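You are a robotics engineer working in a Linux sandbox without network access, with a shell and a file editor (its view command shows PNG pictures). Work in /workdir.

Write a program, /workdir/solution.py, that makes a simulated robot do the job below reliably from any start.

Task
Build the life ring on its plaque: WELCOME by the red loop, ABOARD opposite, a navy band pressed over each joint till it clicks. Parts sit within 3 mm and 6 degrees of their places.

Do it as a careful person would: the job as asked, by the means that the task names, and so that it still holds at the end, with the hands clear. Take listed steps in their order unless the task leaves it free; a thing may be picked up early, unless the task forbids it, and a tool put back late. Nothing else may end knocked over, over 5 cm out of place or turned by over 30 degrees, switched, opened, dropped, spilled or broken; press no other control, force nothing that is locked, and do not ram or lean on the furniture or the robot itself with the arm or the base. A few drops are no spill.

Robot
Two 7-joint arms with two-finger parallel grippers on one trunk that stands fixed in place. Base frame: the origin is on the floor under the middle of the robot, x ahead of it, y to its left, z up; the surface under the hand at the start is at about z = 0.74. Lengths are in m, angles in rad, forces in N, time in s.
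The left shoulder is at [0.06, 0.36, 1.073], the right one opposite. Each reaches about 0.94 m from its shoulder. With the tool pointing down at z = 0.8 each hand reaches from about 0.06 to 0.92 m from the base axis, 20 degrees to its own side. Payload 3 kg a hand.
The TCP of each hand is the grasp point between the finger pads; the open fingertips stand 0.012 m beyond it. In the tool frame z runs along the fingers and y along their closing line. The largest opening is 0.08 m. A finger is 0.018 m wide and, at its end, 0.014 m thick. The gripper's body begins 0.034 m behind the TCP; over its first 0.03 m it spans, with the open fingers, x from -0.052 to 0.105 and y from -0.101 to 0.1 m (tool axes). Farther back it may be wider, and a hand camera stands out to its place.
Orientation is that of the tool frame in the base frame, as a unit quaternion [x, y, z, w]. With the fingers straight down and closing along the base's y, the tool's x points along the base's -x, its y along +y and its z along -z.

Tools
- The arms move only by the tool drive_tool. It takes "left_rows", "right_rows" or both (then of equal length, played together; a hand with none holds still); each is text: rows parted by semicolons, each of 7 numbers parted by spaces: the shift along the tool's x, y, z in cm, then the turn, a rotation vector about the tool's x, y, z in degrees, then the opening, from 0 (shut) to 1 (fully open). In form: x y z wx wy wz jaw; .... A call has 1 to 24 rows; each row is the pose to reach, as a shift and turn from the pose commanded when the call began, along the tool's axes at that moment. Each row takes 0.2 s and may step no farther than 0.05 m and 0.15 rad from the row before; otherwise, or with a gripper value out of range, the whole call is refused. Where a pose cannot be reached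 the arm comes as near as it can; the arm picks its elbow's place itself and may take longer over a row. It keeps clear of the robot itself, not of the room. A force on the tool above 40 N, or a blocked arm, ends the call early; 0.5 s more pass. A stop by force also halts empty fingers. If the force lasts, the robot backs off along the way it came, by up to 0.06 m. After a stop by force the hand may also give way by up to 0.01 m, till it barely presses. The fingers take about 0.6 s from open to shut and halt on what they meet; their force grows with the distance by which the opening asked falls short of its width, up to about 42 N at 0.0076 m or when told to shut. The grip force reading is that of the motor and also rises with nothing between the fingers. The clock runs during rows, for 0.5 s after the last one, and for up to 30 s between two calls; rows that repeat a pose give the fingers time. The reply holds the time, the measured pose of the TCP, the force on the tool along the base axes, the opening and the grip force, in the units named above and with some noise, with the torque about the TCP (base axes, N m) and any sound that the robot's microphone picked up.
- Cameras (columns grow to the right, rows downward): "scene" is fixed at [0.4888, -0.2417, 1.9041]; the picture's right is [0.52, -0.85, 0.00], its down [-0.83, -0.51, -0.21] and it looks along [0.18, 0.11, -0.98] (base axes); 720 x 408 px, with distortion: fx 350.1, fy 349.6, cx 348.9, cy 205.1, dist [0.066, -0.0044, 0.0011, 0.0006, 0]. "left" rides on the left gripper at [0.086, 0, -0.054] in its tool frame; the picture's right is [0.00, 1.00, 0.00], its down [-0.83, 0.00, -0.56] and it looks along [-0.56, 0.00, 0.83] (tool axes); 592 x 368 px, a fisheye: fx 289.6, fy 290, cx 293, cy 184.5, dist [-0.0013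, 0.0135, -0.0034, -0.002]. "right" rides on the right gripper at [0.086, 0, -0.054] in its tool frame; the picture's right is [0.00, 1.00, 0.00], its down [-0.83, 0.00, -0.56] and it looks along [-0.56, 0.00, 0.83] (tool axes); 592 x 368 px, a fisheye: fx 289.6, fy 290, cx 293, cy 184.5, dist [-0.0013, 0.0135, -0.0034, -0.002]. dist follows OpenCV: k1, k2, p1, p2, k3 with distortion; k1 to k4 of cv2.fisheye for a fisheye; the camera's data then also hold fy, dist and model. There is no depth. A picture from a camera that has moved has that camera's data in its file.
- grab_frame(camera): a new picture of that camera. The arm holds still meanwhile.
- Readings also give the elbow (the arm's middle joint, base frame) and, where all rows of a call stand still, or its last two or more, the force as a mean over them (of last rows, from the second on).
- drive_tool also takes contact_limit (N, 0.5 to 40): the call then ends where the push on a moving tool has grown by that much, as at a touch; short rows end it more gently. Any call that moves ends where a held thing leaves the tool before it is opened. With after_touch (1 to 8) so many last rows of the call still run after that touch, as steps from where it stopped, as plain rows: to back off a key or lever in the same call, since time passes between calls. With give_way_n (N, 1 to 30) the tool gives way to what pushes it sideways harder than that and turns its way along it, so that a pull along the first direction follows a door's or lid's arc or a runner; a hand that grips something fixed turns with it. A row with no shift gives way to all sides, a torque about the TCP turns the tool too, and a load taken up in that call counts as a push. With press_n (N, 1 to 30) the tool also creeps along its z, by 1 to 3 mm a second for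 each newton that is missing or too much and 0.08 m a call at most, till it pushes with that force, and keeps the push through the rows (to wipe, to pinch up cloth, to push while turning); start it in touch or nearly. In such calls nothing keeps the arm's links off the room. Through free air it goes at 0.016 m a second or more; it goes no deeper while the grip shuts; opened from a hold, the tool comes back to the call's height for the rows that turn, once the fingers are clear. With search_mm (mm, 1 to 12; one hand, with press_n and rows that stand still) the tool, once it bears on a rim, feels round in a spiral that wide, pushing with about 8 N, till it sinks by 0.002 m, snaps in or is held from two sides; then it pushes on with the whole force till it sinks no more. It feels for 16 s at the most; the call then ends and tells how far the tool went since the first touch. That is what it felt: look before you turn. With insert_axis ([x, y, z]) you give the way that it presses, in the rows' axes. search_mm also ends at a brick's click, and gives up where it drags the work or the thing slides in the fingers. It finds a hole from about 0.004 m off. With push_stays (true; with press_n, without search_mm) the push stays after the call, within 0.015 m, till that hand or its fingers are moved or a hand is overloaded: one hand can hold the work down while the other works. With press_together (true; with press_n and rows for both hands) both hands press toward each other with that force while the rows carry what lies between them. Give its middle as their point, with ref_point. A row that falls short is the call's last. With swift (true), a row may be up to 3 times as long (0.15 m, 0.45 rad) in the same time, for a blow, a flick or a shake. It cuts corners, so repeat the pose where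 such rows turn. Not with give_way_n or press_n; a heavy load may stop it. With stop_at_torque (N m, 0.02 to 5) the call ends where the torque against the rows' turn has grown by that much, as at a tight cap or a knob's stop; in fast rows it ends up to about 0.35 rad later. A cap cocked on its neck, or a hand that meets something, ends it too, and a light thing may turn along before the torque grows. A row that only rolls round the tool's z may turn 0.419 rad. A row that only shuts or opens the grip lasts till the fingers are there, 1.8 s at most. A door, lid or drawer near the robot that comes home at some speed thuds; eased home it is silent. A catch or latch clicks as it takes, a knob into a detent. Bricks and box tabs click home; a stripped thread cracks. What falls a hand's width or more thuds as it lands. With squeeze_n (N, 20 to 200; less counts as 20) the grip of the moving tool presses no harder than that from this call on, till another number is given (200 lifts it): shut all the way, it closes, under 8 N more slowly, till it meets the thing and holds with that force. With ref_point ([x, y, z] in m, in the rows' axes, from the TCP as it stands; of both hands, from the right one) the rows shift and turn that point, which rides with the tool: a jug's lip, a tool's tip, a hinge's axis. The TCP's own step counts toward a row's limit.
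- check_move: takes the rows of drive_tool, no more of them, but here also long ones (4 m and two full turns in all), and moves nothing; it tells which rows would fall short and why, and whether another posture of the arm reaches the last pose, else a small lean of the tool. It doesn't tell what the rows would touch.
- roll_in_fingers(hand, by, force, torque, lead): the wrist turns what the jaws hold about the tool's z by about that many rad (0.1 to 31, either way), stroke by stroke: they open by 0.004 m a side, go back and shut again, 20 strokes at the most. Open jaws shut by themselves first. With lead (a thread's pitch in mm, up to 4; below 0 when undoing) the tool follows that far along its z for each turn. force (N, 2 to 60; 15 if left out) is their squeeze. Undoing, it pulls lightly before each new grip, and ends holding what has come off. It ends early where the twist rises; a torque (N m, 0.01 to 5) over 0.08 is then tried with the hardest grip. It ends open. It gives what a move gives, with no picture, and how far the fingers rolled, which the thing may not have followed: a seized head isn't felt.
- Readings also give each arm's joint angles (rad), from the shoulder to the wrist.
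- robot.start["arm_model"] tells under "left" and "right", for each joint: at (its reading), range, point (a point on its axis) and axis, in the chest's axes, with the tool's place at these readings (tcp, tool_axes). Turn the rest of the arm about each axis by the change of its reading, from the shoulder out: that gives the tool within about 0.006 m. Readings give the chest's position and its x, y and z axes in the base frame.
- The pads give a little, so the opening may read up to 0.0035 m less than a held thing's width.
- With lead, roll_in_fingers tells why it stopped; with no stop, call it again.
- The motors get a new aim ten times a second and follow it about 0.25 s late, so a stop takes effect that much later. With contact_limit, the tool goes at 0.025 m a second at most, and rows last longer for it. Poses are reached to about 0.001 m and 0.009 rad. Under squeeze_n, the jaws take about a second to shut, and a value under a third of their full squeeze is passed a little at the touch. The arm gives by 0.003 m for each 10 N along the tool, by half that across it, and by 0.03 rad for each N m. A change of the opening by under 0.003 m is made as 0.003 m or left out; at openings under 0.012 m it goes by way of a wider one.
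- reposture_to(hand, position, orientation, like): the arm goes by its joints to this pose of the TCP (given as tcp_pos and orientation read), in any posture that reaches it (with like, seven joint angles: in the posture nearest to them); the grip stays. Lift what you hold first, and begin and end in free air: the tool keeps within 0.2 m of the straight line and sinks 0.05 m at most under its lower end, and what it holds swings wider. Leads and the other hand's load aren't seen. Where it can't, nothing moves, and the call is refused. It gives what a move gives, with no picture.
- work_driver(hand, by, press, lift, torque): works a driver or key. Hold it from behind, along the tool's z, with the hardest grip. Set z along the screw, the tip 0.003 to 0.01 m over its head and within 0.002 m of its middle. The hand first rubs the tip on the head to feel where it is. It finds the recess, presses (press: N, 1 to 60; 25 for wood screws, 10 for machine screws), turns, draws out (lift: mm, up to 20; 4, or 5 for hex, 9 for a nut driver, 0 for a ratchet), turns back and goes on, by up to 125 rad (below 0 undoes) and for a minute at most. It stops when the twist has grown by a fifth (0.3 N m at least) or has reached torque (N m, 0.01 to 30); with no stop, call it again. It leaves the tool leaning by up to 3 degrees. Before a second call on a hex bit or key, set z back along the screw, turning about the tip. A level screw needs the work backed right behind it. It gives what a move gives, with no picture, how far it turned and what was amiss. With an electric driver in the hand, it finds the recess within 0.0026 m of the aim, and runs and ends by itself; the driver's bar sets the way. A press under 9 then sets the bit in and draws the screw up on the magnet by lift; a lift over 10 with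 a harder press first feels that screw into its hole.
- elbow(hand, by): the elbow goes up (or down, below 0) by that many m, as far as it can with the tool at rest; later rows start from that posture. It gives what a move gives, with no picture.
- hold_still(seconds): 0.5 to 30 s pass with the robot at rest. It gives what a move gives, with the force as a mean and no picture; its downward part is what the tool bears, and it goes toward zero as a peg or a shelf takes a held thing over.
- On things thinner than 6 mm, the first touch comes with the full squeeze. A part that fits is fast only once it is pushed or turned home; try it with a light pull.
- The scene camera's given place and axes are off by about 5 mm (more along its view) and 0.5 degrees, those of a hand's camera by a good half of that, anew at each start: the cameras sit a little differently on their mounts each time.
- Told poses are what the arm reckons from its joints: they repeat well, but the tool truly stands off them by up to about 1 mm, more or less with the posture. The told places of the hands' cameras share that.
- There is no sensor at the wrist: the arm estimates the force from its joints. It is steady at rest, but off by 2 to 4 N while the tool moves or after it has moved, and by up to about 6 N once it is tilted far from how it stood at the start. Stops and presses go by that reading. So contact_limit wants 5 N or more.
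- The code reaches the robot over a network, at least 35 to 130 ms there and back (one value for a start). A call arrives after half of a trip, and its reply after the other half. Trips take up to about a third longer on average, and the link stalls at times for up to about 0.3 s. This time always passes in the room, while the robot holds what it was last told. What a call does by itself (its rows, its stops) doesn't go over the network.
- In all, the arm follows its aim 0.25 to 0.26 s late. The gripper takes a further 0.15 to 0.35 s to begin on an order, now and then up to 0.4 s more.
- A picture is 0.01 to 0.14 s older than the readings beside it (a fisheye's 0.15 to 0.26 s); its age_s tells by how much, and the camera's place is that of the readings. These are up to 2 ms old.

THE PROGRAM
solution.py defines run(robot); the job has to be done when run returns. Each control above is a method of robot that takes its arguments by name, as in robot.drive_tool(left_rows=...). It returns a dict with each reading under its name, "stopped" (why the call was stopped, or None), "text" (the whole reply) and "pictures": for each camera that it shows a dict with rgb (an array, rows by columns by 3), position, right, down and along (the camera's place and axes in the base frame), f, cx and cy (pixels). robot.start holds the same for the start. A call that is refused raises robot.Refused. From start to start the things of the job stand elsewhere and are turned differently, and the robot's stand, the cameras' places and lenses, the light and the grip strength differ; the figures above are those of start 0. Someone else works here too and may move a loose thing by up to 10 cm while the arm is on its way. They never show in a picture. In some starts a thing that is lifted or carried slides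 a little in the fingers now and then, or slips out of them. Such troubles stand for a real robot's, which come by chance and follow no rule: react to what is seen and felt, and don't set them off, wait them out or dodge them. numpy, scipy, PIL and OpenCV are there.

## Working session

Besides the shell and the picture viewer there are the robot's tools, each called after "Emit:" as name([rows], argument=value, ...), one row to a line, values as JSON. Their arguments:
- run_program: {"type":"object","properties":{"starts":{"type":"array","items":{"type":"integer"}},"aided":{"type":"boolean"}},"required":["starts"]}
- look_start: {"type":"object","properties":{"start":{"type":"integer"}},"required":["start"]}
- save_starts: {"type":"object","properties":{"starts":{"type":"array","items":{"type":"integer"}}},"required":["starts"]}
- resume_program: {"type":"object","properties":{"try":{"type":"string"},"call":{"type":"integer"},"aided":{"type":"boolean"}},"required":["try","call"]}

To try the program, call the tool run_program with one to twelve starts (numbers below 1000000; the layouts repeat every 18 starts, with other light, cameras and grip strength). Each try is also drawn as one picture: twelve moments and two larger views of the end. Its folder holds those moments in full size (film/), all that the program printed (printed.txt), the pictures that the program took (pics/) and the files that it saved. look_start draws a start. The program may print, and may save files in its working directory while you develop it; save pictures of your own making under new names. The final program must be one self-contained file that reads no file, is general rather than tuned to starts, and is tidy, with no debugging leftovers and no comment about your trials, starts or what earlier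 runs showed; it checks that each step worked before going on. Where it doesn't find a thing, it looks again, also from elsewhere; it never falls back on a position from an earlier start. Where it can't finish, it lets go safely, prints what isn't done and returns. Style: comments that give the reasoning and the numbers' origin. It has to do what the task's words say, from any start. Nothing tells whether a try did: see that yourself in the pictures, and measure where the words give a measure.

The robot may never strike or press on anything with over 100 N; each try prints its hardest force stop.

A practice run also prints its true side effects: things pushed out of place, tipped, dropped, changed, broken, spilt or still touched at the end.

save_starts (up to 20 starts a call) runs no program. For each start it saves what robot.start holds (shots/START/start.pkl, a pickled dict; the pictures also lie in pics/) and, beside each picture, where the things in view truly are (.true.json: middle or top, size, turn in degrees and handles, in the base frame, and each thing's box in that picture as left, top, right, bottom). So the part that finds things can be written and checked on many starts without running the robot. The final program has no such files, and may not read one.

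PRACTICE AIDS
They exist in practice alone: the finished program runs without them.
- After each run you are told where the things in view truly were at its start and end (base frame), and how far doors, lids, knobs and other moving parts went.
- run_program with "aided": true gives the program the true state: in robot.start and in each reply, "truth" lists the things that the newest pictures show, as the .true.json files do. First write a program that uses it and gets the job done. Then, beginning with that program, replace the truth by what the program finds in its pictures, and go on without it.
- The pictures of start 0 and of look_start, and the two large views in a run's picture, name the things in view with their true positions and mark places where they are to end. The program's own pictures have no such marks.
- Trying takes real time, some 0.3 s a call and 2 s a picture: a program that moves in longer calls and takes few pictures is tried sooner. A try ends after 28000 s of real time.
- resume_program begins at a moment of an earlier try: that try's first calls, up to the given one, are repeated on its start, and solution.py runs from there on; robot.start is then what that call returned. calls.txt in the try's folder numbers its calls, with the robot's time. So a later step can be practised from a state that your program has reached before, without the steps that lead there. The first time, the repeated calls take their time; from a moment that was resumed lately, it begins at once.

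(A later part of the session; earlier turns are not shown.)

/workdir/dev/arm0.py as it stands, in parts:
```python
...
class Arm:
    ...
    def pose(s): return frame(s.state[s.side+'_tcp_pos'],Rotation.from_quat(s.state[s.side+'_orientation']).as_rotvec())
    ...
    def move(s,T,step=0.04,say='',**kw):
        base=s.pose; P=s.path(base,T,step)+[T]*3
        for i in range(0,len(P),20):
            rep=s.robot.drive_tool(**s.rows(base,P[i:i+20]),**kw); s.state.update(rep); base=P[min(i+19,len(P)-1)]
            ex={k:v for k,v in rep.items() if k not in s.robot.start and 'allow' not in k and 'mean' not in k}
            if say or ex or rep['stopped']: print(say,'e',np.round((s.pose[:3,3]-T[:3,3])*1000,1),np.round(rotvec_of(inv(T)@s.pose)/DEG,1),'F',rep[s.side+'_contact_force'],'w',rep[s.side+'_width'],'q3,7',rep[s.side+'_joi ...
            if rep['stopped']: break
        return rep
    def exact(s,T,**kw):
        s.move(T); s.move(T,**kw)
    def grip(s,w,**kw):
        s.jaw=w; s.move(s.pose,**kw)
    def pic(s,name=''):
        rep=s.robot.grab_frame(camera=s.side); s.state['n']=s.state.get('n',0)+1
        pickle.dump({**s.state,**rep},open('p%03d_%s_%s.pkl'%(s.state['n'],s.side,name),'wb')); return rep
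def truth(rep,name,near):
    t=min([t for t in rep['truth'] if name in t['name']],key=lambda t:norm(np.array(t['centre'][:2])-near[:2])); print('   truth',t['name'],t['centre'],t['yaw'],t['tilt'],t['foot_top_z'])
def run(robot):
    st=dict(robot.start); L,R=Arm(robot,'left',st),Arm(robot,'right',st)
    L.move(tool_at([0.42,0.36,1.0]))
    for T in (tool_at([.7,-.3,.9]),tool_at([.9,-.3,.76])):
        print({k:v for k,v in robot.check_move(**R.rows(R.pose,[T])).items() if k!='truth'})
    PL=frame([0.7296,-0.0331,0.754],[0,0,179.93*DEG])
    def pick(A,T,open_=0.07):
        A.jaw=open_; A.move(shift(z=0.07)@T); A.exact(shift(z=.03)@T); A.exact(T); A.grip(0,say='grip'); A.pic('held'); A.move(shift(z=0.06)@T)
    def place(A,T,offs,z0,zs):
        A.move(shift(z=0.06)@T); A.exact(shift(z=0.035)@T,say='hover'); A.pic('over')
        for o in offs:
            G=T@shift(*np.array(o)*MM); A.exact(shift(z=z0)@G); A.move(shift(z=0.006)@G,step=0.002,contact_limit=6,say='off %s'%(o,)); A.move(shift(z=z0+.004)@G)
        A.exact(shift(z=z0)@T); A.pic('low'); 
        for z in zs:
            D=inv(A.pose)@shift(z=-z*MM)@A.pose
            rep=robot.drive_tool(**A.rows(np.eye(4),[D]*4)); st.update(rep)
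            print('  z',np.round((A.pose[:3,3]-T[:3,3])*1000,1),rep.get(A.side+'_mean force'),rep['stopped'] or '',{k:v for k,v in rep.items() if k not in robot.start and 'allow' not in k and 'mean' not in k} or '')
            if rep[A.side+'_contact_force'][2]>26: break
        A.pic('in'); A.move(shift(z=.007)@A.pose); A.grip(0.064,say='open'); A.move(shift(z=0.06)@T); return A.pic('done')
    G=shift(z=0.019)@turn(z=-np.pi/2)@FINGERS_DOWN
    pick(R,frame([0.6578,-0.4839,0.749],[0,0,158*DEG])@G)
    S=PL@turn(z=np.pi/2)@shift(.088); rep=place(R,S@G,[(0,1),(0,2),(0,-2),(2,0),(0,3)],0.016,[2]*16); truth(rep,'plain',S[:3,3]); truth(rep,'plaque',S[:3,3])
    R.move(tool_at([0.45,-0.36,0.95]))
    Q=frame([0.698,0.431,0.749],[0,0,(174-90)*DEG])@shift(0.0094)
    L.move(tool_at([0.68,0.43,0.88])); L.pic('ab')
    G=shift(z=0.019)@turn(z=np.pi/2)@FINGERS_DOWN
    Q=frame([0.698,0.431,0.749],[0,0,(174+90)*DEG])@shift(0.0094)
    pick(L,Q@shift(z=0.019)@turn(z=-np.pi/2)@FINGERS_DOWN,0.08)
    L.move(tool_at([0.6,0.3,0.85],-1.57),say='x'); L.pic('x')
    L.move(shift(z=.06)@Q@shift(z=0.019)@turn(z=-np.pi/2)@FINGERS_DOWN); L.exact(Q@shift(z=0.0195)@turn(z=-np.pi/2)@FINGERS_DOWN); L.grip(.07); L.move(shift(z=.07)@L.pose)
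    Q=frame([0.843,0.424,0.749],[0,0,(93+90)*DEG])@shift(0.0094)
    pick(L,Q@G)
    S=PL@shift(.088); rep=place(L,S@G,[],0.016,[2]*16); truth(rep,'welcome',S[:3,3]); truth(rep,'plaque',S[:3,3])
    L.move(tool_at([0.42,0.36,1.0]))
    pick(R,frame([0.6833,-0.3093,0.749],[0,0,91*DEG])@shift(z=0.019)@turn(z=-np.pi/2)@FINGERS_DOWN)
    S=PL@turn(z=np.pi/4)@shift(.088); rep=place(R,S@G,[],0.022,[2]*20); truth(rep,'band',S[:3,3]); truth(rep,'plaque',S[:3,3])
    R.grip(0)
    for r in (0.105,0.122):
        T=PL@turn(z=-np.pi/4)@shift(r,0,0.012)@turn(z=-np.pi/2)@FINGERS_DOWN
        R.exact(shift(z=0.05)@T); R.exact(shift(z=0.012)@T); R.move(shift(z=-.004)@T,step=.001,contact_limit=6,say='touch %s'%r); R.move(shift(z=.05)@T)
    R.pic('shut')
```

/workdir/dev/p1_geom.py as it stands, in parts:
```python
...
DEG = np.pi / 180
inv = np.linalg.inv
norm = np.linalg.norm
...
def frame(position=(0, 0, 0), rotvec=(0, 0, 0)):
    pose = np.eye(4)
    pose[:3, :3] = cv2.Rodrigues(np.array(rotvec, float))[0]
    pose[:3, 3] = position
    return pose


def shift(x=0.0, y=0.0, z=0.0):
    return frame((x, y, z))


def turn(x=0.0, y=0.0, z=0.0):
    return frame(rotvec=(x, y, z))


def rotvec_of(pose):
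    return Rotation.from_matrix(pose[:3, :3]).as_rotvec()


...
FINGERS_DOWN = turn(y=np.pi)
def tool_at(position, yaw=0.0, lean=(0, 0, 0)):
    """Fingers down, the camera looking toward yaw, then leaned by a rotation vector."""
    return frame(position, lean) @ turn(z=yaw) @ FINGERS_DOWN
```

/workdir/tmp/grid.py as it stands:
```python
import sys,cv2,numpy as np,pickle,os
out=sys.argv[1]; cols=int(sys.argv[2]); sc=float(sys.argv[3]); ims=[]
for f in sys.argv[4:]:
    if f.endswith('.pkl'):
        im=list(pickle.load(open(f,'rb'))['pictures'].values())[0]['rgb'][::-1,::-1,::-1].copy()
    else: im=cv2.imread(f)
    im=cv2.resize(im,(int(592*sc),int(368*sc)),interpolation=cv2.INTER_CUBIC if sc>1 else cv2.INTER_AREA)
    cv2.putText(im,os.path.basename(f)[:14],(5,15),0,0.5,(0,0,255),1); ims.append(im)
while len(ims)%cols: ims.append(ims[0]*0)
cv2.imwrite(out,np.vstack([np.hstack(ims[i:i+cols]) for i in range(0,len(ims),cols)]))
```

Emit:
run_program(starts=[0], aided=true)

```text
start 0: the program ran to its end; ended at 231 s after 154 calls; force stops 2, the hardest at 40 N; side effects: none; picture: runs/004_start0/film.png
truly, at the start (base frame, m): round plaque middle [0.711, -0.033, 0.753], turned 90.0 degrees; welcome ring quarter middle [0.843, 0.424, 0.763], turned 93.0 degrees; aboard ring quarter middle [0.698, 0.431, 0.763], turned 174.0 degrees; plain ring quarter middle [0.878, -0.369, 0.763], turned 179.0 degrees; plain ring quarter middle [0.666, -0.487, 0.763], turned 68.0 degrees; navy band middle [0.865, 0.227, 0.765], turned 83.0 degrees; navy band middle [0.656, 0.199, 0.761], turned -126.0 degrees; navy band middle [0.887, -0.236, 0.761], turned -168.0 degrees; navy band middle [0.683, -0.309, 0.765], turned 46.0 degrees; life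 ring parts board middle [0.759, -0.383, 0.744], turned -94.0 degrees; life ring parts board middle [0.791, 0.322, 0.744], turned -101.0 degrees
truly, at the end (base frame, m): round plaque middle [0.711, -0.033, 0.753], turned 90.0 degrees; welcome ring quarter middle [0.651, -0.034, 0.768], turned 89.0 degrees; aboard ring quarter middle [0.7, 0.45, 0.763], turned 173.0 degrees; plain ring quarter middle [0.878, -0.369, 0.763], turned 179.0 degrees; plain ring quarter middle [0.73, -0.112, 0.768], turned 180.0 degrees; navy band middle [0.865, 0.227, 0.765], turned 83.0 degrees; navy band middle [0.656, 0.199, 0.761], turned -126.0 degrees; navy band middle [0.887, -0.236, 0.761], turned -168.0 degrees; navy band middle [0.688, -0.388, 0.765], turned 47.0 degrees; life ring parts board middle [0.791, 0.322, 0.744], turned -101.0 degrees; leaflet middle [1.053, -0.014, 0.873], turned -90.0 degrees
truly, parts that move: left small pail handle turns from 0 (shut) to 266 (open) degrees: -0 at the start, -0 to -0 on the way, -0 at the end
': 'the force on the tool passed its limit at 40 N (the readings are from after the stop); the commanded pose is now the measured one'} 215.7
 e [ 1.8  0.8 15.4] [ 0.8 -0.4  0.3] F [-5.7, -4.1, 28.1] w 0.0 q3,7 [0.314, 0.007]  {'hardest press of base, trunk or arm so far': '48 N', 'stops so far': '11, the hardest at 40 N'} 217.1
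touch 0.105 e [ 2.   1.5 31.2] [ 1.1 -0.5  0.4] F [-0.2, 0.8, 2.2] w 0.0 q3,7 [0.309, 0.012] stopped in row 5 (right hand): the force on the tool changed by as much as was asked; the commanded pose now lies on the row's line, as far along as the tool got {'hardest press of base, trunk or arm so far': '48 N', 'stops so far': '11, the hardest at 40 N', 'stopped in row 5 (right hand)': "the force on the tool changed by as much as was asked; the commanded pose now lies on the row's line, as far along as the tool got"} 218.8
 e [-0.3 -0.7 -0.5] [-0.1 -0.  -0.2] F [1.5, 1.3, -2.2] w 0.0 q3,7 [0.333, -0.016]  {'hardest press of base, trunk or arm so far': '48 N', 'stops so far': '11, the hardest at 40 N'} 220.2
 e [ 0.5 -0.1 -0. ] [-0.1  0.2  0.2] F [0.5, 1.4, 2.5] w 0.0 q3,7 [0.333, 0.014]  {'hardest press of base, trunk or arm so far': '48 N', 'stops so far': '11, the hardest at 40 N'} 221.6
 e [ 0.7 -0.2  0.1] [-0.1  0.1  0.2] F [0.5, 1.5, 2.4] w 0.0 q3,7 [0.335, 0.014]  {'hardest press of base, trunk or arm so far': '48 N', 'stops so far': '11, the hardest at 40 N'} 223.0
 e [-0.5 -0.2  0.3] [ 0.  -0.4 -0.4] F [0.2, 1.1, -1.4] w 0.0 q3,7 [0.314, 0.017]  {'hardest press of base, trunk or arm so far': '48 N', 'stops so far': '11, the hardest at 40 N'} 224.4
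 e [ 0.2  0.8 -0.1] [-0.1  0.1  0.2] F [-0.7, 1.0, 1.5] w 0.0 q3,7 [0.314, 0.021]  {'hardest press of base, trunk or arm so far': '48 N', 'stops so far': '11, the hardest at 40 N'} 225.8
touch 0.122 e [-0.5  0.3  4.2] [0.3 0.2 0.2] F [1.6, 3.4, 0.6] w 0.0 q3,7 [0.302, 0.028] stopped in row 16 (right hand): the force on the tool changed by as much as was asked; the commanded pose now lies on the row's line, as far along as the tool got {'hardest press of base, trunk or arm so far': '48 N', 'stops so far': '11, the hardest at 40 N', 'stopped in row 16 (right hand)': "the force on the tool changed by as much as was asked; the commanded pose now lies on the row's line, as far along as the tool got"} 229.6
 e [ 0.8 -0.9 -0.1] [-0.1 -0.3  0.1] F [0.6, 0.2, 0.2] w 0.0 q3,7 [0.328, 0.01]  {'hardest press of base, trunk or arm so far': '48 N', 'stops so far': '11, the hardest at 40 N'} 231.2
```

```bash
cd /workdir/runs/004_start0; sed -E "s/'hardest press[^']*': '[^']*',? ?//; s/'stops so far': '[^']*',? ?//; s/'stopped in row[^']*': (\"[^\"]*\"|'[^']*')//; s/; the commanded pose now lies[^{]*//; s/the force on the tool //" printed.txt | grep -v '^ e .*\]  {} ' | cut -c1-600 | head -100; ls *.pkl | tr '\n' ' '; python3 /workdir/tmp/grid.py /workdir/tmp/a.png 4 0.65 p00[1-8]*.pkl p01[1-8]*
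```

```text
{'stopped': None, 'text': 'every row is in reach', 'every row is in reach': '', 'pictures': {}}
{'stopped': None, 'text': 'right hand would fall short: row 1 (row 1: the arm is stretched; short by 0.049 m and 0.0 rad; no clear posture reaches the last pose from here)', 'right hand would fall short': 'row 1 (row 1: the arm is stretched; short by 0.049 m and 0.0 rad; no clear posture reaches the last pose from here)', 'pictures': {}}
grip e [0. 0. 0.] [ 0.  0. -0.] F [0.5, -0.2, 0.5] w 0.0439 q3,7 [0.072, -1.328]   13.4
hover e [-0.1 -0.2  0. ] [-0.1 -0.2 -0.3] F [-0.8, 0.6, -1.8] w 0.0439 q3,7 [0.48, -2.538]   21.9
off (0, 1) e [0.1 0.7 0.5] [-0.2  0.5  0.3] F [-1.0, 1.8, -0.4] w 0.0439 q3,7 [0.454, -2.517]   27.0
off (0, 2) e [0.6 1.1 5.7] [ 0.1 -0.   0. ] F [0.1, 2.6, 0.6] w 0.0439 q3,7 [0.464, -2.529] stopped in row 5 (right hand): changed by as much as was asked{} 32.9
off (0, -2) e [ 0.2 -0.9  4.8] [ 0.1 -0.1  0. ] F [1.0, 0.4, -0.3] w 0.0439 q3,7 [0.463, -2.525] stopped in row 6 (right hand): changed by as much as was asked{} 38.8
off (2, 0) e [-1.2 -0.1  5.2] [ 0.1 -0.  -0.1] F [0.4, 0.4, 0.3] w 0.0439 q3,7 [0.464, -2.529] stopped in row 5 (right hand): changed by as much as was asked{} 44.7
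off (0, 3) e [ 0.  -0.2  6.7] [ 0.3 -0.   0. ] F [-2.0, 1.0, -0.5] w 0.0439 q3,7 [0.468, -2.532] stopped in row 4 (right hand): changed by as much as was asked{} 50.2
  z [ 0.6 -0.4 14.8] [0.97, 1.11, -0.98]  
  z [ 0.3 -0.2 12.5] [0.23, 0.76, -0.07]  
  z [ 0.3 -0.3 10.2] [-0.71, 0.83, -0.23]  
  z [ 0.2 -0.1  8.5] [-1.21, 1.42, -0.21]  
  z [ 0.4 -0.3  6.5] [-1.67, 1.03, -1.49]  
  z [ 0.5 -0.   4.6] [1.55, 0.93, -0.97]  
  z [ 0.5 -0.4  2.8] [-0.3, 1.67, -1.48]  
  z [ 0.3 -0.4  0.6] [-0.92, 1.2, -0.85]  
  z [ 0.6 -0.4 -0.1] [0.1, -0.01, 2.9]  
  z [ 0.6 -0.4 -0.1] [-1.54, -0.66, 7.08]  
  z [ 0.6 -0.3 -0.1] [-3.81, -1.55, 10.94]  
  z [ 0.6 -0.3 -0.1] [-5.74, -2.33, 14.76]  
  z [ 0.7 -0.3 -0.1] [-7.72, -3.12, 18.58]  
  z [ 0.7 -0.2 -0.1] [-9.74, -3.94, 22.44]  
  z [ 0.7 -0.2 -0.2] [-11.82, -4.77, 26.25]  
open e [-0.1 -0.1 -0.1] [0. 0. 0.] F [-0.8, -0.4, 0.0] w 0.064 q3,7 [0.452, -2.52]   79.6
   truth plain ring quarter [0.73, -0.112, 0.768] -180.0 0 [0.754, 0.782]
   truth round plaque [0.711, -0.033, 0.753] 90.0 0 [0.74, 0.767]
 e [ 1.1 -2.5 12.8] [  0.3   0.6 -31.1] F [0.7, -2.4, 0.0] w 0.08 q3,7 [0.274, -2.642] stopped in row 20 (left hand): the arm was blocked (forearm on something outside); the commanded pose is now the measured one {'the left forearm leant on something, up to 49 N': '', 'stops so far': 1, } 96.3
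 e [ 0.3 -3.  38.2] [  0.4   0.7 -22.1] F [0.2, -3.0, 1.9] w 0.08 q3,7 [0.295, -2.773] stopped in row 3 (left hand): the arm was blocked; the commanded pose is now the measured one {'the left forearm leant on something, up to 13 N': '', 'stops so far': 2, } 97.4
 e [ 1.1 -4.1 35.9] [  0.4   0.8 -19.7] F [0.8, -0.6, 0.4] w 0.08 q3,7 [0.262, -2.829] stopped in row 2 (left hand): the arm was blocked (forearm on something outside); the commanded pose is now the measured one {'the left forearm leant on something, up to 32 N': '', 'stops so far': 3, } 99.2
 e [ 0.2 -4.  46.4] [  0.2   0.3 -13.3] F [-0.2, -0.9, 1.4] w 0.08 q3,7 [0.276, -2.923] stopped in row 3 (left hand): the arm was blocked; the commanded pose is now the measured one {'the left forearm leant on something, up to 18 N': '', 'stops so far': 4, } 100.2
 e [ 1.2 -4.3 44.1] [  0.4   0.4 -12.3] F [0.7, 0.1, 1.3] w 0.08 q3,7 [0.229, -2.967] stopped in row 2 (left hand): the arm was blocked; the commanded pose is now the measured one {'the left forearm leant on something, up to 32 N': '', 'stops so far': 5, } 101.9
grip e [ 0.  -0.2  0. ] [ 0.  0. -0.] F [0.7, 0.3, 1.2] w 0.0 q3,7 [0.23, -2.965]  {'stops so far': 5} 103.9
 e [-0.  -1.3 -1.5] [ 0.1  0.3 -1.6] F [0.0, -0.8, 1.2] w 0.0 q3,7 [0.279, -3.147] stopped in row 4 (left hand): the arm was blocked (forearm on something outside); the commanded pose is now the measured one {'the left forearm leant on something, up to 12 N': '', 'stops so far': 6, } 105.2
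x e [-0.4  0.7 -0.3] [-0.   0.2  0. ] F [0.3, 1.2, 1.7] w 0.0 q3,7 [0.052, -1.431]  {'the left forearm leant on something, up to 5 N': '', 'stops so far': 6} 108.8
 e [-1.4 -3.7  1.4] [-0.1 -0.3 -2.1] F [-0.4, -2.1, -0.4] w 0.0 q3,7 [0.29, -3.135] stopped in row 14 (left hand): the arm was blocked (forearm on something outside); the commanded pose is now the measured one {'the left forearm leant on something, up to 20 N': '', 'stops so far': 7, } 112.2
 e [ 0.7 -4.2 54.6] [-0.  -0.2 -1.6] F [-0.1, -1.1, 1.3] w 0.0 q3,7 [0.253, -3.156] stopped in row 2 (left hand): the arm was blocked; the commanded pose is now the measured one {'the left forearm leant on something, up to 31 N': '', 'stops so far': 8, } 113.9
 e [ 1.5 -1.3 20.8] [-0.  -0.3 -0.8] F [0.3, 0.9, 1.0] w 0.01 q3,7 [0.243, -3.154] stopped in row 3 (left hand): passed its limit at 40 N (the readings are from after the stop); the commanded pose is now the measured one {'the left forearm leant on something, up to 20 N': '', } 115.0
 e [-1.1  0.  -0.1] [ 0.1  0.1 -0. ] F [1.2, -0.9, -0.9] w 0.0696 q3,7 [0.243, -3.154]  {'the left forearm leant on something, up to 16 N': '', } 117.2
 e [ -0.9  -1.1 -69. ] [-0.  -0.1  0. ] F [0.8, -0.6, 1.1] w 0.0696 q3,7 [0.244, -3.15] stopped in row 2 (left hand): the arm was blocked; the commanded pose is now the measured one {'the left forearm leant on something, up to 23 N': '', } 118.1
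grip e [ 0.   0.1 -0.1] [-0.  0. -0.] F [-0.1, 0.2, -0.6] w 0.0442 q3,7 [-0.028, -1.616]  {} 129.5
hover e [ 0.2 -0.4  0.4] [-0.1  0.2  0.3] F [-0.4, -0.9, 0.3] w 0.0442 q3,7 [0.024, -0.965]  {} 137.8
  z [ 0.3  0.1 13.9] [-0.46, -1.17, 0.83]  {}
  z [ 0.3  0.3 11.8] [-0.81, -1.54, 1.22]  {}
  z [ 0.4 -0.  10.2] [-0.69, -2.69, 1.67]  {}
  z [0.3 0.3 7.7] [0.25, -1.64, 1.85]  {}
  z [0.2 0.2 5.6] [1.02, -1.73, 1.04]  {}
  z [0.3 0.3 3.9] [0.38, -1.42, 1.89]  {}
  z [0.2 0.2 1.8] [0.35, -2.05, 2.15]  {}
  z [0.4 0.1 1. ] [0.3, -1.25, 5.28]  {}
  z [0.5 0.1 0.9] [-1.09, -0.24, 8.47]  {}
  z [0.5 0.1 0.8] [-2.82, 0.88, 12.24]  {}
  z [0.6 0.1 0.7] [-4.53, 1.98, 15.97]  {}
  z [0.6 0.1 0.6] [-6.07, 3.02, 19.69]  {}
  z [0.6 0.1 0.5] [-7.36, 3.91, 23.26]  {}
  z [0.7 0.1 0.5] [-8.04, 4.41, 25.34]  {}
  z [0.8 0.1 0.5] [-9.68, 5.62, 29.16]  {}
open e [0.  0.1 0.1] [ 0.2 -0.  -0. ] F [1.8, -1.0, 1.5] w 0.0644 q3,7 [0.038, -0.972]  {} 166.0
   truth welcome ring quarter [0.651, -0.033, 0.768] 89.0 0 [0.754, 0.782]
   truth round plaque [0.711, -0.033, 0.753] 90.0 0 [0.74, 0.767]
grip e [0. 0. 0.] [-0.  0.  0.] F [0.9, 2.7, -1.9] w 0.0 q3,7 [0.161, 0.187]  {} 181.9
hover e [0.4 0.5 0.1] [ 0.1 -0.1 -0.1] F [0.1, 0.4, -1.2] w 0.0 q3,7 [0.052, 1.232]  {} 188.8
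  z [ 0.4 -0.1 21.3] [0.92, 2.12, 3.17]  {}
  z [ 0.3 -0.2 21.2] [1.79, 2.62, 7.0]  {}
  z [ 0.7 -0.3 21. ] [-0.04, 1.78, 10.91]  {}
  z [ 0.7 -0.3 20.9] [-1.82, 0.92, 14.85]  {}
  z [ 0.8 -0.2 20.9] [-3.71, 0.07, 18.83]  {}
  z [ 1.  -0.1 20.8] [-5.38, -0.57, 22.68]  {}
  z [ 1.2  0.  20.8] [-7.45, -1.66, 26.74]  {}
open e [-0.2 -0.1  0.2] [ 0.  0. -0.] F [1.5, 1.3, 0.6] w 0.0637 q3,7 [0.054, 1.223]  {} 206.0
   truth navy band [0.887, -0.236, 0.761] -168.0 10 [0.738, 0.783]
   truth round plaque [0.711, -0.033, 0.753] 90.0 0 [0.74, 0.767]
 e [ 1.8  0.3 15.7] [-0.3  0.2  0.2] F [-1.1, 5.5, 0.5] w 0.0 q3,7 [0.326, -0.009] stopped in row 2 (right hand): passed its limit at 40 N (the readings are from after the stop); the commanded pose is now the measured one {} 215.7
touch 0.105 e [ 2.   1.5 31.2] [ 1.1 -0.5  0.4] F [-0.2, 0.8, 2.2] w 0.0 q3,7 [0.309, 0.012] stopped in row 5 (right hand): changed by as much as was asked{} 218.8
touch 0.122 e [-0.5  0.3  4.2] [0.3 0.2 0.2] F [1.6, 3.4, 0.6] w 0.0 q3,7 [0.302, 0.028] stopped in row 16 (right hand): changed by as much as was asked{} 229.6
p001_right_held.pkl p002_right_over.pkl p003_right_low.pkl p004_right_in.pkl p005_right_done.pkl p006_left_ab.pkl p007_left_held.pkl p008_left_x.pkl p009_left_held.pkl p010_left_over.pkl p011_left_low.pkl p012_left_in.pkl p013_left_done.pkl p014_right_held.pkl p015_right_over.pkl p016_right_low.pkl p017_right_in.pkl p018_right_done.pkl p019_right_shut.pkl 
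```

View /workdir/tmp/a.png

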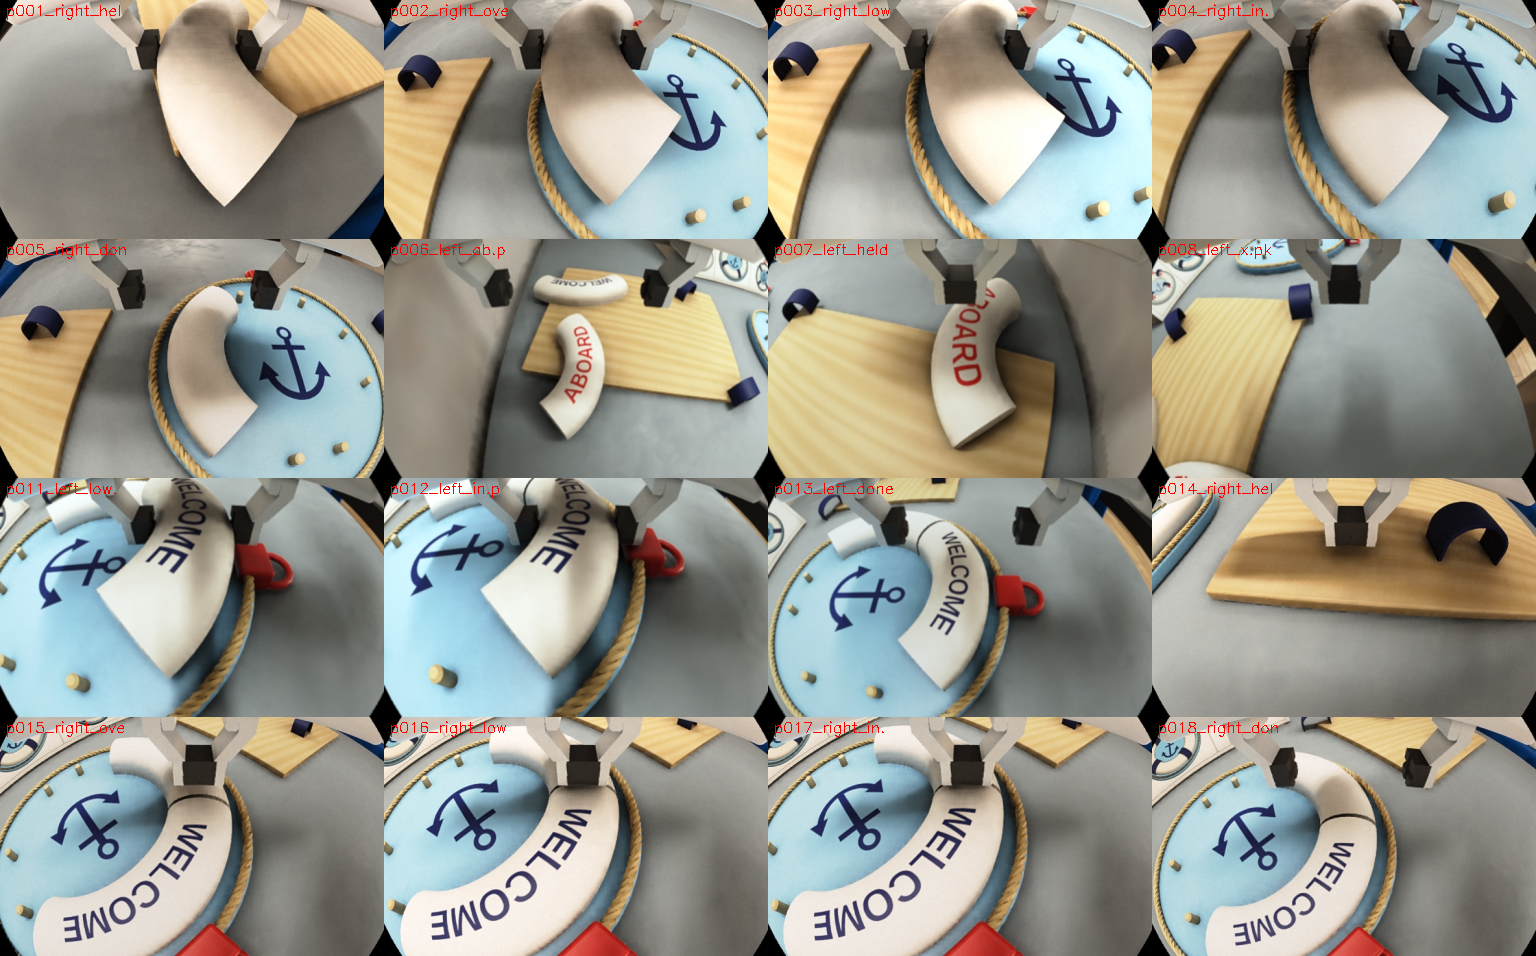

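```bash
cd /workdir
python3 - <<'E'
import pickle,numpy as np,cv2,json
for f in ('p006_left_ab','p007_left_held','p009_left_held'):
    d=pickle.load(open(f'runs/004_start0/{f}.pkl','rb'));print(d['left_tcp_pos'],d['left_elbow'],d['left_joint angles'])
def proj(p,X):
    R=np.array([p['right'],p['down'],p['along']]); c=(X-p['position'])@R.T
    r=np.hypot(c[...,0],c[...,1]); t=np.arctan2(r,c[...,2]); k=p['dist']
    td=t*(1+k[0]*t**2+k[1]*t**4+k[2]*t**6+k[3]*t**8)
    return (p['f']*td*c[...,0]/r+p['cx']).astype('f4'),(p['fy']*td*c[...,1]/r+p['cy']).astype('f4')
ims=[]
for s in range(18):
    p=pickle.load(open(f'shots/{s}/start.pkl','rb'))['pictures']['left']
    x=1.2-np.arange(333)*.003;y=0.85-np.arange(250)*.003
    X=np.stack(np.broadcast_arrays(x[:,None],y[None,:],0.74),-1)
    im=cv2.remap(p['rgb'][...,::-1],*proj(p,X),cv2.INTER_CUBIC)
    for yy in (.5,.6,.7): im[::6,int((0.85-yy)/.003)]=(0,255,0)
    for xx in (.4,.5): im[int((1.2-xx)/.003),::6]=(0,255,0)
    cv2.putText(im,str(s),(3,20),0,.7,(0,0,255),2);ims.append(im)
cv2.imwrite('tmp/a.png',np.vstack([np.hstack(ims[i:i+6]) for i in (0,6,12)]))
E
```

```text
[0.6793, 0.4301, 0.8797] [0.2779, 0.363, 1.316] [0.052, 0.478, -0.175, 1.936, 0.119, 0.738, -0.19]
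[0.6982, 0.4172, 0.8121] [0.3099, 0.4199, 1.2741] [-0.309, 0.658, 0.23, 1.855, -0.241, 0.646, -2.965]
[0.8337, 0.4234, 0.768] [0.3821, 0.384, 1.12] [-0.066, 1.171, -0.028, 0.988, 0.038, 0.981, -1.616]
```

View /workdir/tmp/a.png

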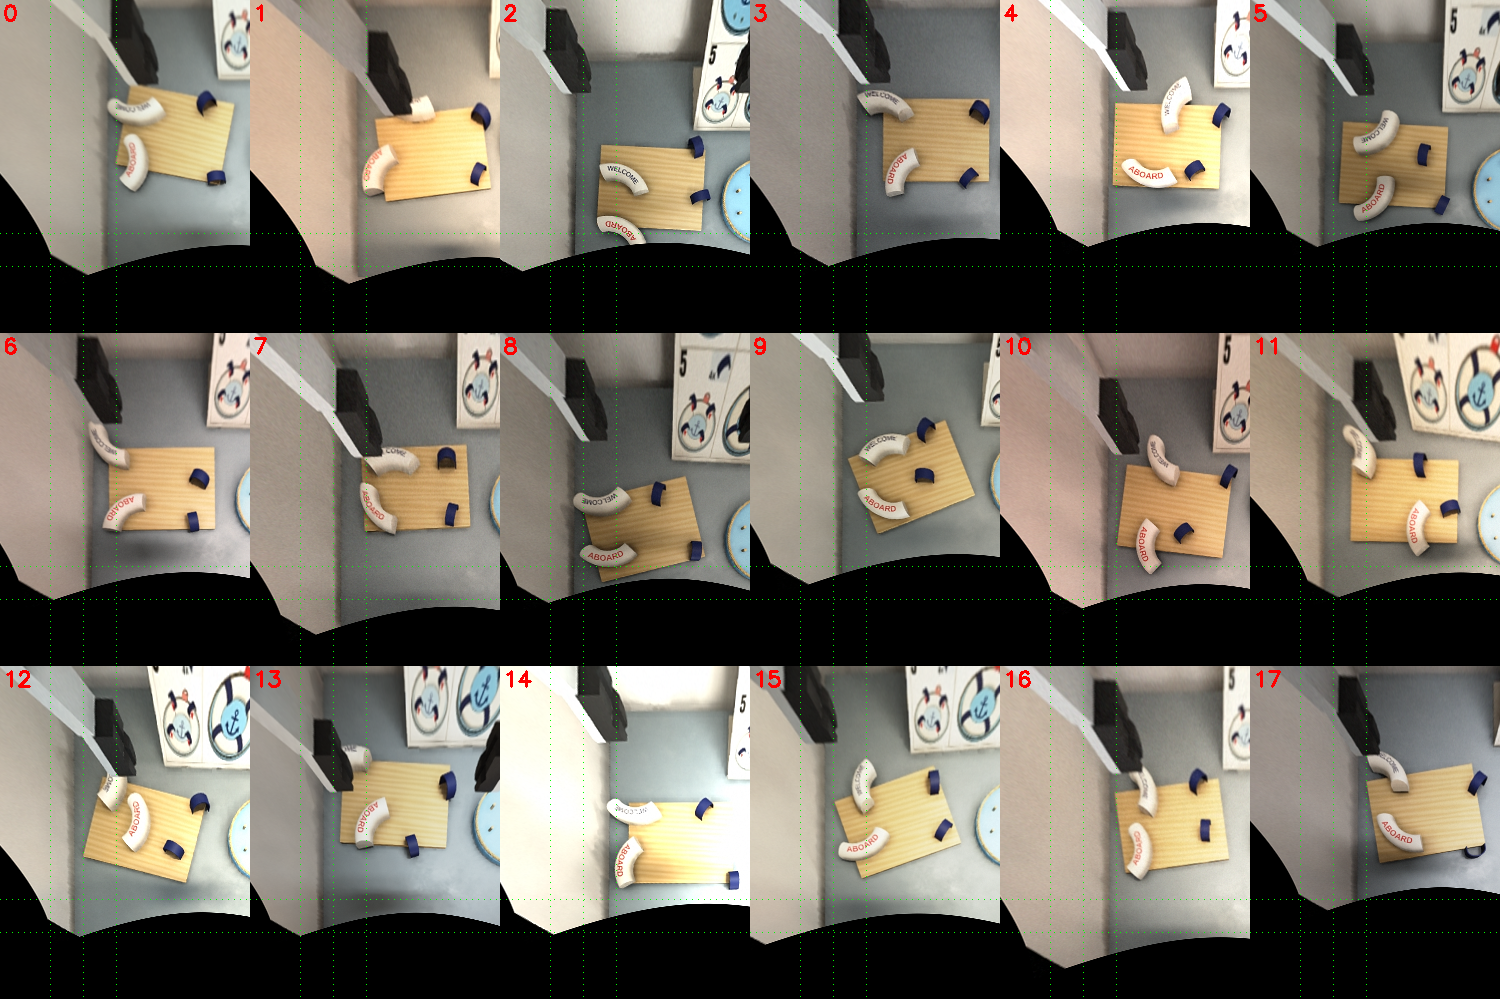

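```bash
cd /workdir
awk 'NR>=125 && NR<=136' runs/004_start0/calls.txt | cut -c1-110
python3 - <<'E'
s=open('dev/arm0.py').read()
a=s.index("    L.move(tool_at([0.42,0.36,1.0]))\n    for T in"); b=s.index("    PL=frame")
s=s[:a]+s[b:]
a=s.index("    G=shift(z=0.019)@turn(z=-np.pi/2)@FINGERS_DOWN\n    pick(R")
s=s[:a]+'''    G=shift(z=0.019)@turn(z=np.pi/2)@FINGERS_DOWN
    R.jaw=.08; R.move(tool_at([.683,-.309,.83])); R.move(tool_at([.683,-.309,.80])); rep=R.pic('b')
    t=min([t for t in rep['truth'] if 'band' in t['name']],key=lambda t:norm(np.array(t['centre'][:2])-[.68,-.34])); print(t)
    pick(R,frame([*t['centre'][:2],0.749],[0,0,(t['yaw']+45)*DEG])@shift(z=0.019)@turn(z=-np.pi/2)@FINGERS_DOWN)
    S=PL@turn(z=np.pi/4)@shift(.088); rep=place(R,S@G,[(0,2),(0,-2)],0.026,[4]*4+[2]*16); truth(rep,'band',S[:3,3]); truth(rep,'plaque',S[:3,3]); print(S[:3,3])
    def rp(A,T,like):
        t=st['clock']
        try: rep=robot.reposture_to(hand=A.side,position=list(T[:3,3]),orientation=list(Rotation.from_matrix(T[:3,:3]).as_quat()),like=like)
        except robot.Refused as e: print('refused',e); return
        st.update(rep); print('rp',round(rep['clock']-t,1),np.round((A.pose[:3,3]-T[:3,3])*1000,1),np.round(rotvec_of(inv(T)@A.pose)/DEG,1),rep[A.side+'_joint angles'],rep[A.side+'_elbow'],rep['stopped'],[k for k in rep if k not in robot.start]); st.update(robot.hold_still(seconds=.5)); print(np.round((A.pose[:3,3]-T[:3,3])*1000,1))
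    rp(R,tool_at([.42,-.3,1.03]),[0.16,-.4,0,2.5,0,.9,.16])
    R.pic('park')
    rp(L,tool_at([.68,.38,.9],-2.8),[.3,.5,-.4,1.9,.3,.74,-3.0])
    rp(L,tool_at([.68,.38,.9],1.57),[.3,.5,-.4,1.9,.3,.74,1.3])
    L.pic('wall')
    rp(L,tool_at([.60,.36,.95],0),[.3,.5,-.4,1.9,.3,.74,0]); L.pic('wall')
    L.grip(0)
    T=tool_at([.62,.42,.9],-1.57,[.9,0,0]); L.move(tool_at([.62,.30,.92],-1.57)); L.move(tool_at([.62,.38,.92],-1.57,[.9,0,0]),say='lean'); L.exact(T); print(st['left_elbow'],st['left_joint angles'])
    L.move(shift(y=.14)@T,step=.008,contact_limit=5,say='wall'); print(st['left_tcp_pos'],st['left_elbow'])
    L.move(T)
'''
s=s.replace("'allow' not in k and 'mean' not in k","'allow' not in k and 'mean' not in k and 'so far' not in k and 'stopped' not in k").replace("rep['stopped'] or ''","(rep['stopped'] or '')[:70]")
open('dev/arm1.py','w').write(s)
E
cat dev/p1_geom.py dev/arm1.py > solution.py
```

```text
125 188.9 s grab_frame
126 190.3 s drive_tool
127 191.8 s drive_tool
128 191.8 s grab_frame
129 193.2 s drive_tool
130 194.6 s drive_tool
131 196.0 s drive_tool
132 197.4 s drive_tool
133 198.8 s drive_tool
134 200.2 s drive_tool
135 201.6 s drive_tool
136 201.7 s grab_frame
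```

```bash
cd /workdir; awk 'NR>=109 && NR<=120' runs/004_start0/calls.txt | cut -c1-110
```

```text
109 163.3 s drive_tool
110 166.0 s drive_tool
111 167.6 s drive_tool
112 167.7 s grab_frame
113 171.5 s drive_tool
114 174.1 s drive_tool
115 175.5 s drive_tool
116 176.9 s drive_tool
117 178.3 s drive_tool
118 179.7 s drive_tool
119 181.9 s drive_tool
120 182.0 s grab_frame
```

Emit:
resume_program(try="004_start0", call=114, aided=true)

```text
start 0: the program ran to its end; ended at 280 s after 65 calls; force stops 1, the hardest at 40 N; side effects: none; picture: runs/005_start0/film.png
truly, at the start (base frame, m): round plaque middle [0.711, -0.033, 0.753], turned 90.0 degrees; welcome ring quarter middle [0.843, 0.424, 0.763], turned 93.0 degrees; aboard ring quarter middle [0.698, 0.431, 0.763], turned 174.0 degrees; plain ring quarter middle [0.878, -0.369, 0.763], turned 179.0 degrees; plain ring quarter middle [0.666, -0.487, 0.763], turned 68.0 degrees; navy band middle [0.865, 0.227, 0.765], turned 83.0 degrees; navy band middle [0.656, 0.199, 0.761], turned -126.0 degrees; navy band middle [0.887, -0.236, 0.761], turned -168.0 degrees; navy band middle [0.683, -0.309, 0.765], turned 46.0 degrees; life ring parts board middle [0.759, -0.383, 0.744], turned -94.0 degrees; life ring parts board middle [0.791, 0.322, 0.744], turned -101.0 degrees
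truly, at the end (base frame, m): round plaque middle [0.711, -0.033, 0.753], turned 90.0 degrees; welcome ring quarter middle [0.651, -0.033, 0.768], turned 90.0 degrees; aboard ring quarter middle [0.7, 0.45, 0.763], turned 173.0 degrees; plain ring quarter middle [0.878, -0.369, 0.763], turned 179.0 degrees; plain ring quarter middle [0.729, -0.112, 0.768], turned -180.0 degrees; navy band middle [0.865, 0.227, 0.765], turned 83.0 degrees; navy band middle [0.656, 0.199, 0.761], turned -126.0 degrees; navy band middle [0.887, -0.236, 0.761], turned -168.0 degrees; navy band middle [0.668, -0.095, 0.77], turned 0.0 degrees; life ring parts board middle [0.791, 0.322, 0.744], turned -101.0 degrees
truly, parts that move: left small pail handle turns from 0 (shut) to 266 (open) degrees: -0 at the start, -0 to -0 on the way, -0 at the end
{'name': 'navy band', 'centre': [0.688, -0.388, 0.765], 'size': [0.056, 0.056, 0.032], 'yaw': 47.0, 'tilt': 0, 'foot_top_z': [0.749, 0.781]}
grip e [-0.4  0.2  0.7] [-0.  0. -0.] F [0.6, 0.5, 0.7] w 0.0517 q3,7 [0.145, 0.031]   186.3
hover e [ 0.4  0.1 -0.1] [ 0.2 -0.1 -0.1] F [1.8, 0.4, -0.4] w 0.0517 q3,7 [0.072, 1.243]   193.6
off (0, 2) e [ 0.4 -0.2  0.3] [-0.3 -0.2 -0.1] F [1.6, 0.8, -0.2] w 0.0517 q3,7 [0.066, 1.244]   199.7
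off (0, -2) e [0.6 0.2 0.2] [ 0.2 -0.1 -0. ] F [1.7, 0.3, -0.8] w 0.0517 q3,7 [0.063, 1.243]   207.1
  z [-0.2 -0.5 22.7] [1.46, 1.36, -1.46]  
  z [-0.1  0.  18.7] [0.11, 1.21, -1.72]  
  z [-0.1 -0.1 14.5] [-0.37, 1.29, -0.91]  
  z [ 0.  -0.6 10.1] [-0.16, 0.73, 0.41]  
  z [-0.2 -0.5  8.2] [1.33, 0.06, 0.99]  
  z [ 0.  -0.4  6.6] [1.6, -0.5, 0.91]  
  z [ 0.  -0.5  4.7] [0.86, 0.64, 0.49]  
  z [-0.1 -0.3  2.7] [1.51, 0.51, 0.76]  
  z [ 0.1 -0.2  1.1] [0.71, 1.03, 3.26]  
  z [0.5 0.  0.8] [-0.37, 0.82, 7.69]  
  z [0.5 0.  0.8] [0.41, 1.52, 9.36]  
  z [0.6 0.1 0.6] [-1.11, 0.81, 13.15]  
  z [0.9 0.1 0.5] [-2.79, 0.03, 17.0]  
  z [ 0.8  0.4 -0.3] [-3.11, 0.86, 19.79]  {'heard': 'snap'}
  z [ 0.8  0.4 -0.3] [-3.22, 0.61, 22.9]  
  z [ 0.8  0.6 -0.6] [-6.37, -1.01, 27.21]  
open e [-0.3 -0.2  0. ] [ 0.1 -0.  -0.1] F [0.5, 1.5, 1.3] w 0.0637 q3,7 [0.059, 1.237]   237.9
   truth navy band [0.668, -0.095, 0.77] 0.0 0 [0.754, 0.786]
   truth round plaque [0.711, -0.033, 0.753] 90.0 0 [0.74, 0.767]
[ 0.66729863 -0.09524933  0.754     ]
rp 2.9 [-0.2  0.3  0. ] [ 0.2 -0.2 -0. ] [-0.005, -0.529, 0.171, 2.698, 0.101, 0.965, 0.086] [-0.029, -0.3448, 1.3869] None []
[0.  0.  0.1]
rp 5.1 [ 0.1  0.3 -0.1] [ 0.  -0.2 -0.2] [0.284, 0.456, -0.337, 1.937, 0.209, 0.785, -2.965] [0.268, 0.328, 1.3229] None []
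[0.1 0.2 0.1]
rp 6.6 [ 0.4  0.1 -0.2] [-0.  -0.3  0.1] [0.354, 0.466, -0.408, 1.939, 0.248, 0.787, 1.374] [0.268, 0.3178, 1.3209] None []
[ 0.4  0.2 -0.1]
rp 2.9 [ 0.1  0.1 -0.4] [ 0.1 -0.1  0.1] [0.534, 0.161, -0.539, 2.232, 0.119, 0.773, -0.087] [0.185, 0.335, 1.3742] None []
[ 0.2  0.  -0.3]
lean e [0.3 0.2 0.3] [ 0.  -0.1  0. ] F [0.4, -0.7, -0.2] w 0.0 q3,7 [-0.621, -0.89]   269.9
[0.249, 0.2599, 1.32] [0.721, 0.494, -0.644, 2.094, -0.785, 0.935, -0.874]
wall e [  0.7 -30.5   0.4] [0.1 0.3 0.1] F [0.4, 0.0, -0.7] w 0.0 q3,7 [-0.716, -0.937] stopped in row 15 (left hand): the force on the tool changed by as muc  278.2
[0.6207, 0.5295, 0.9004] [0.2651, 0.2919, 1.3181]
```

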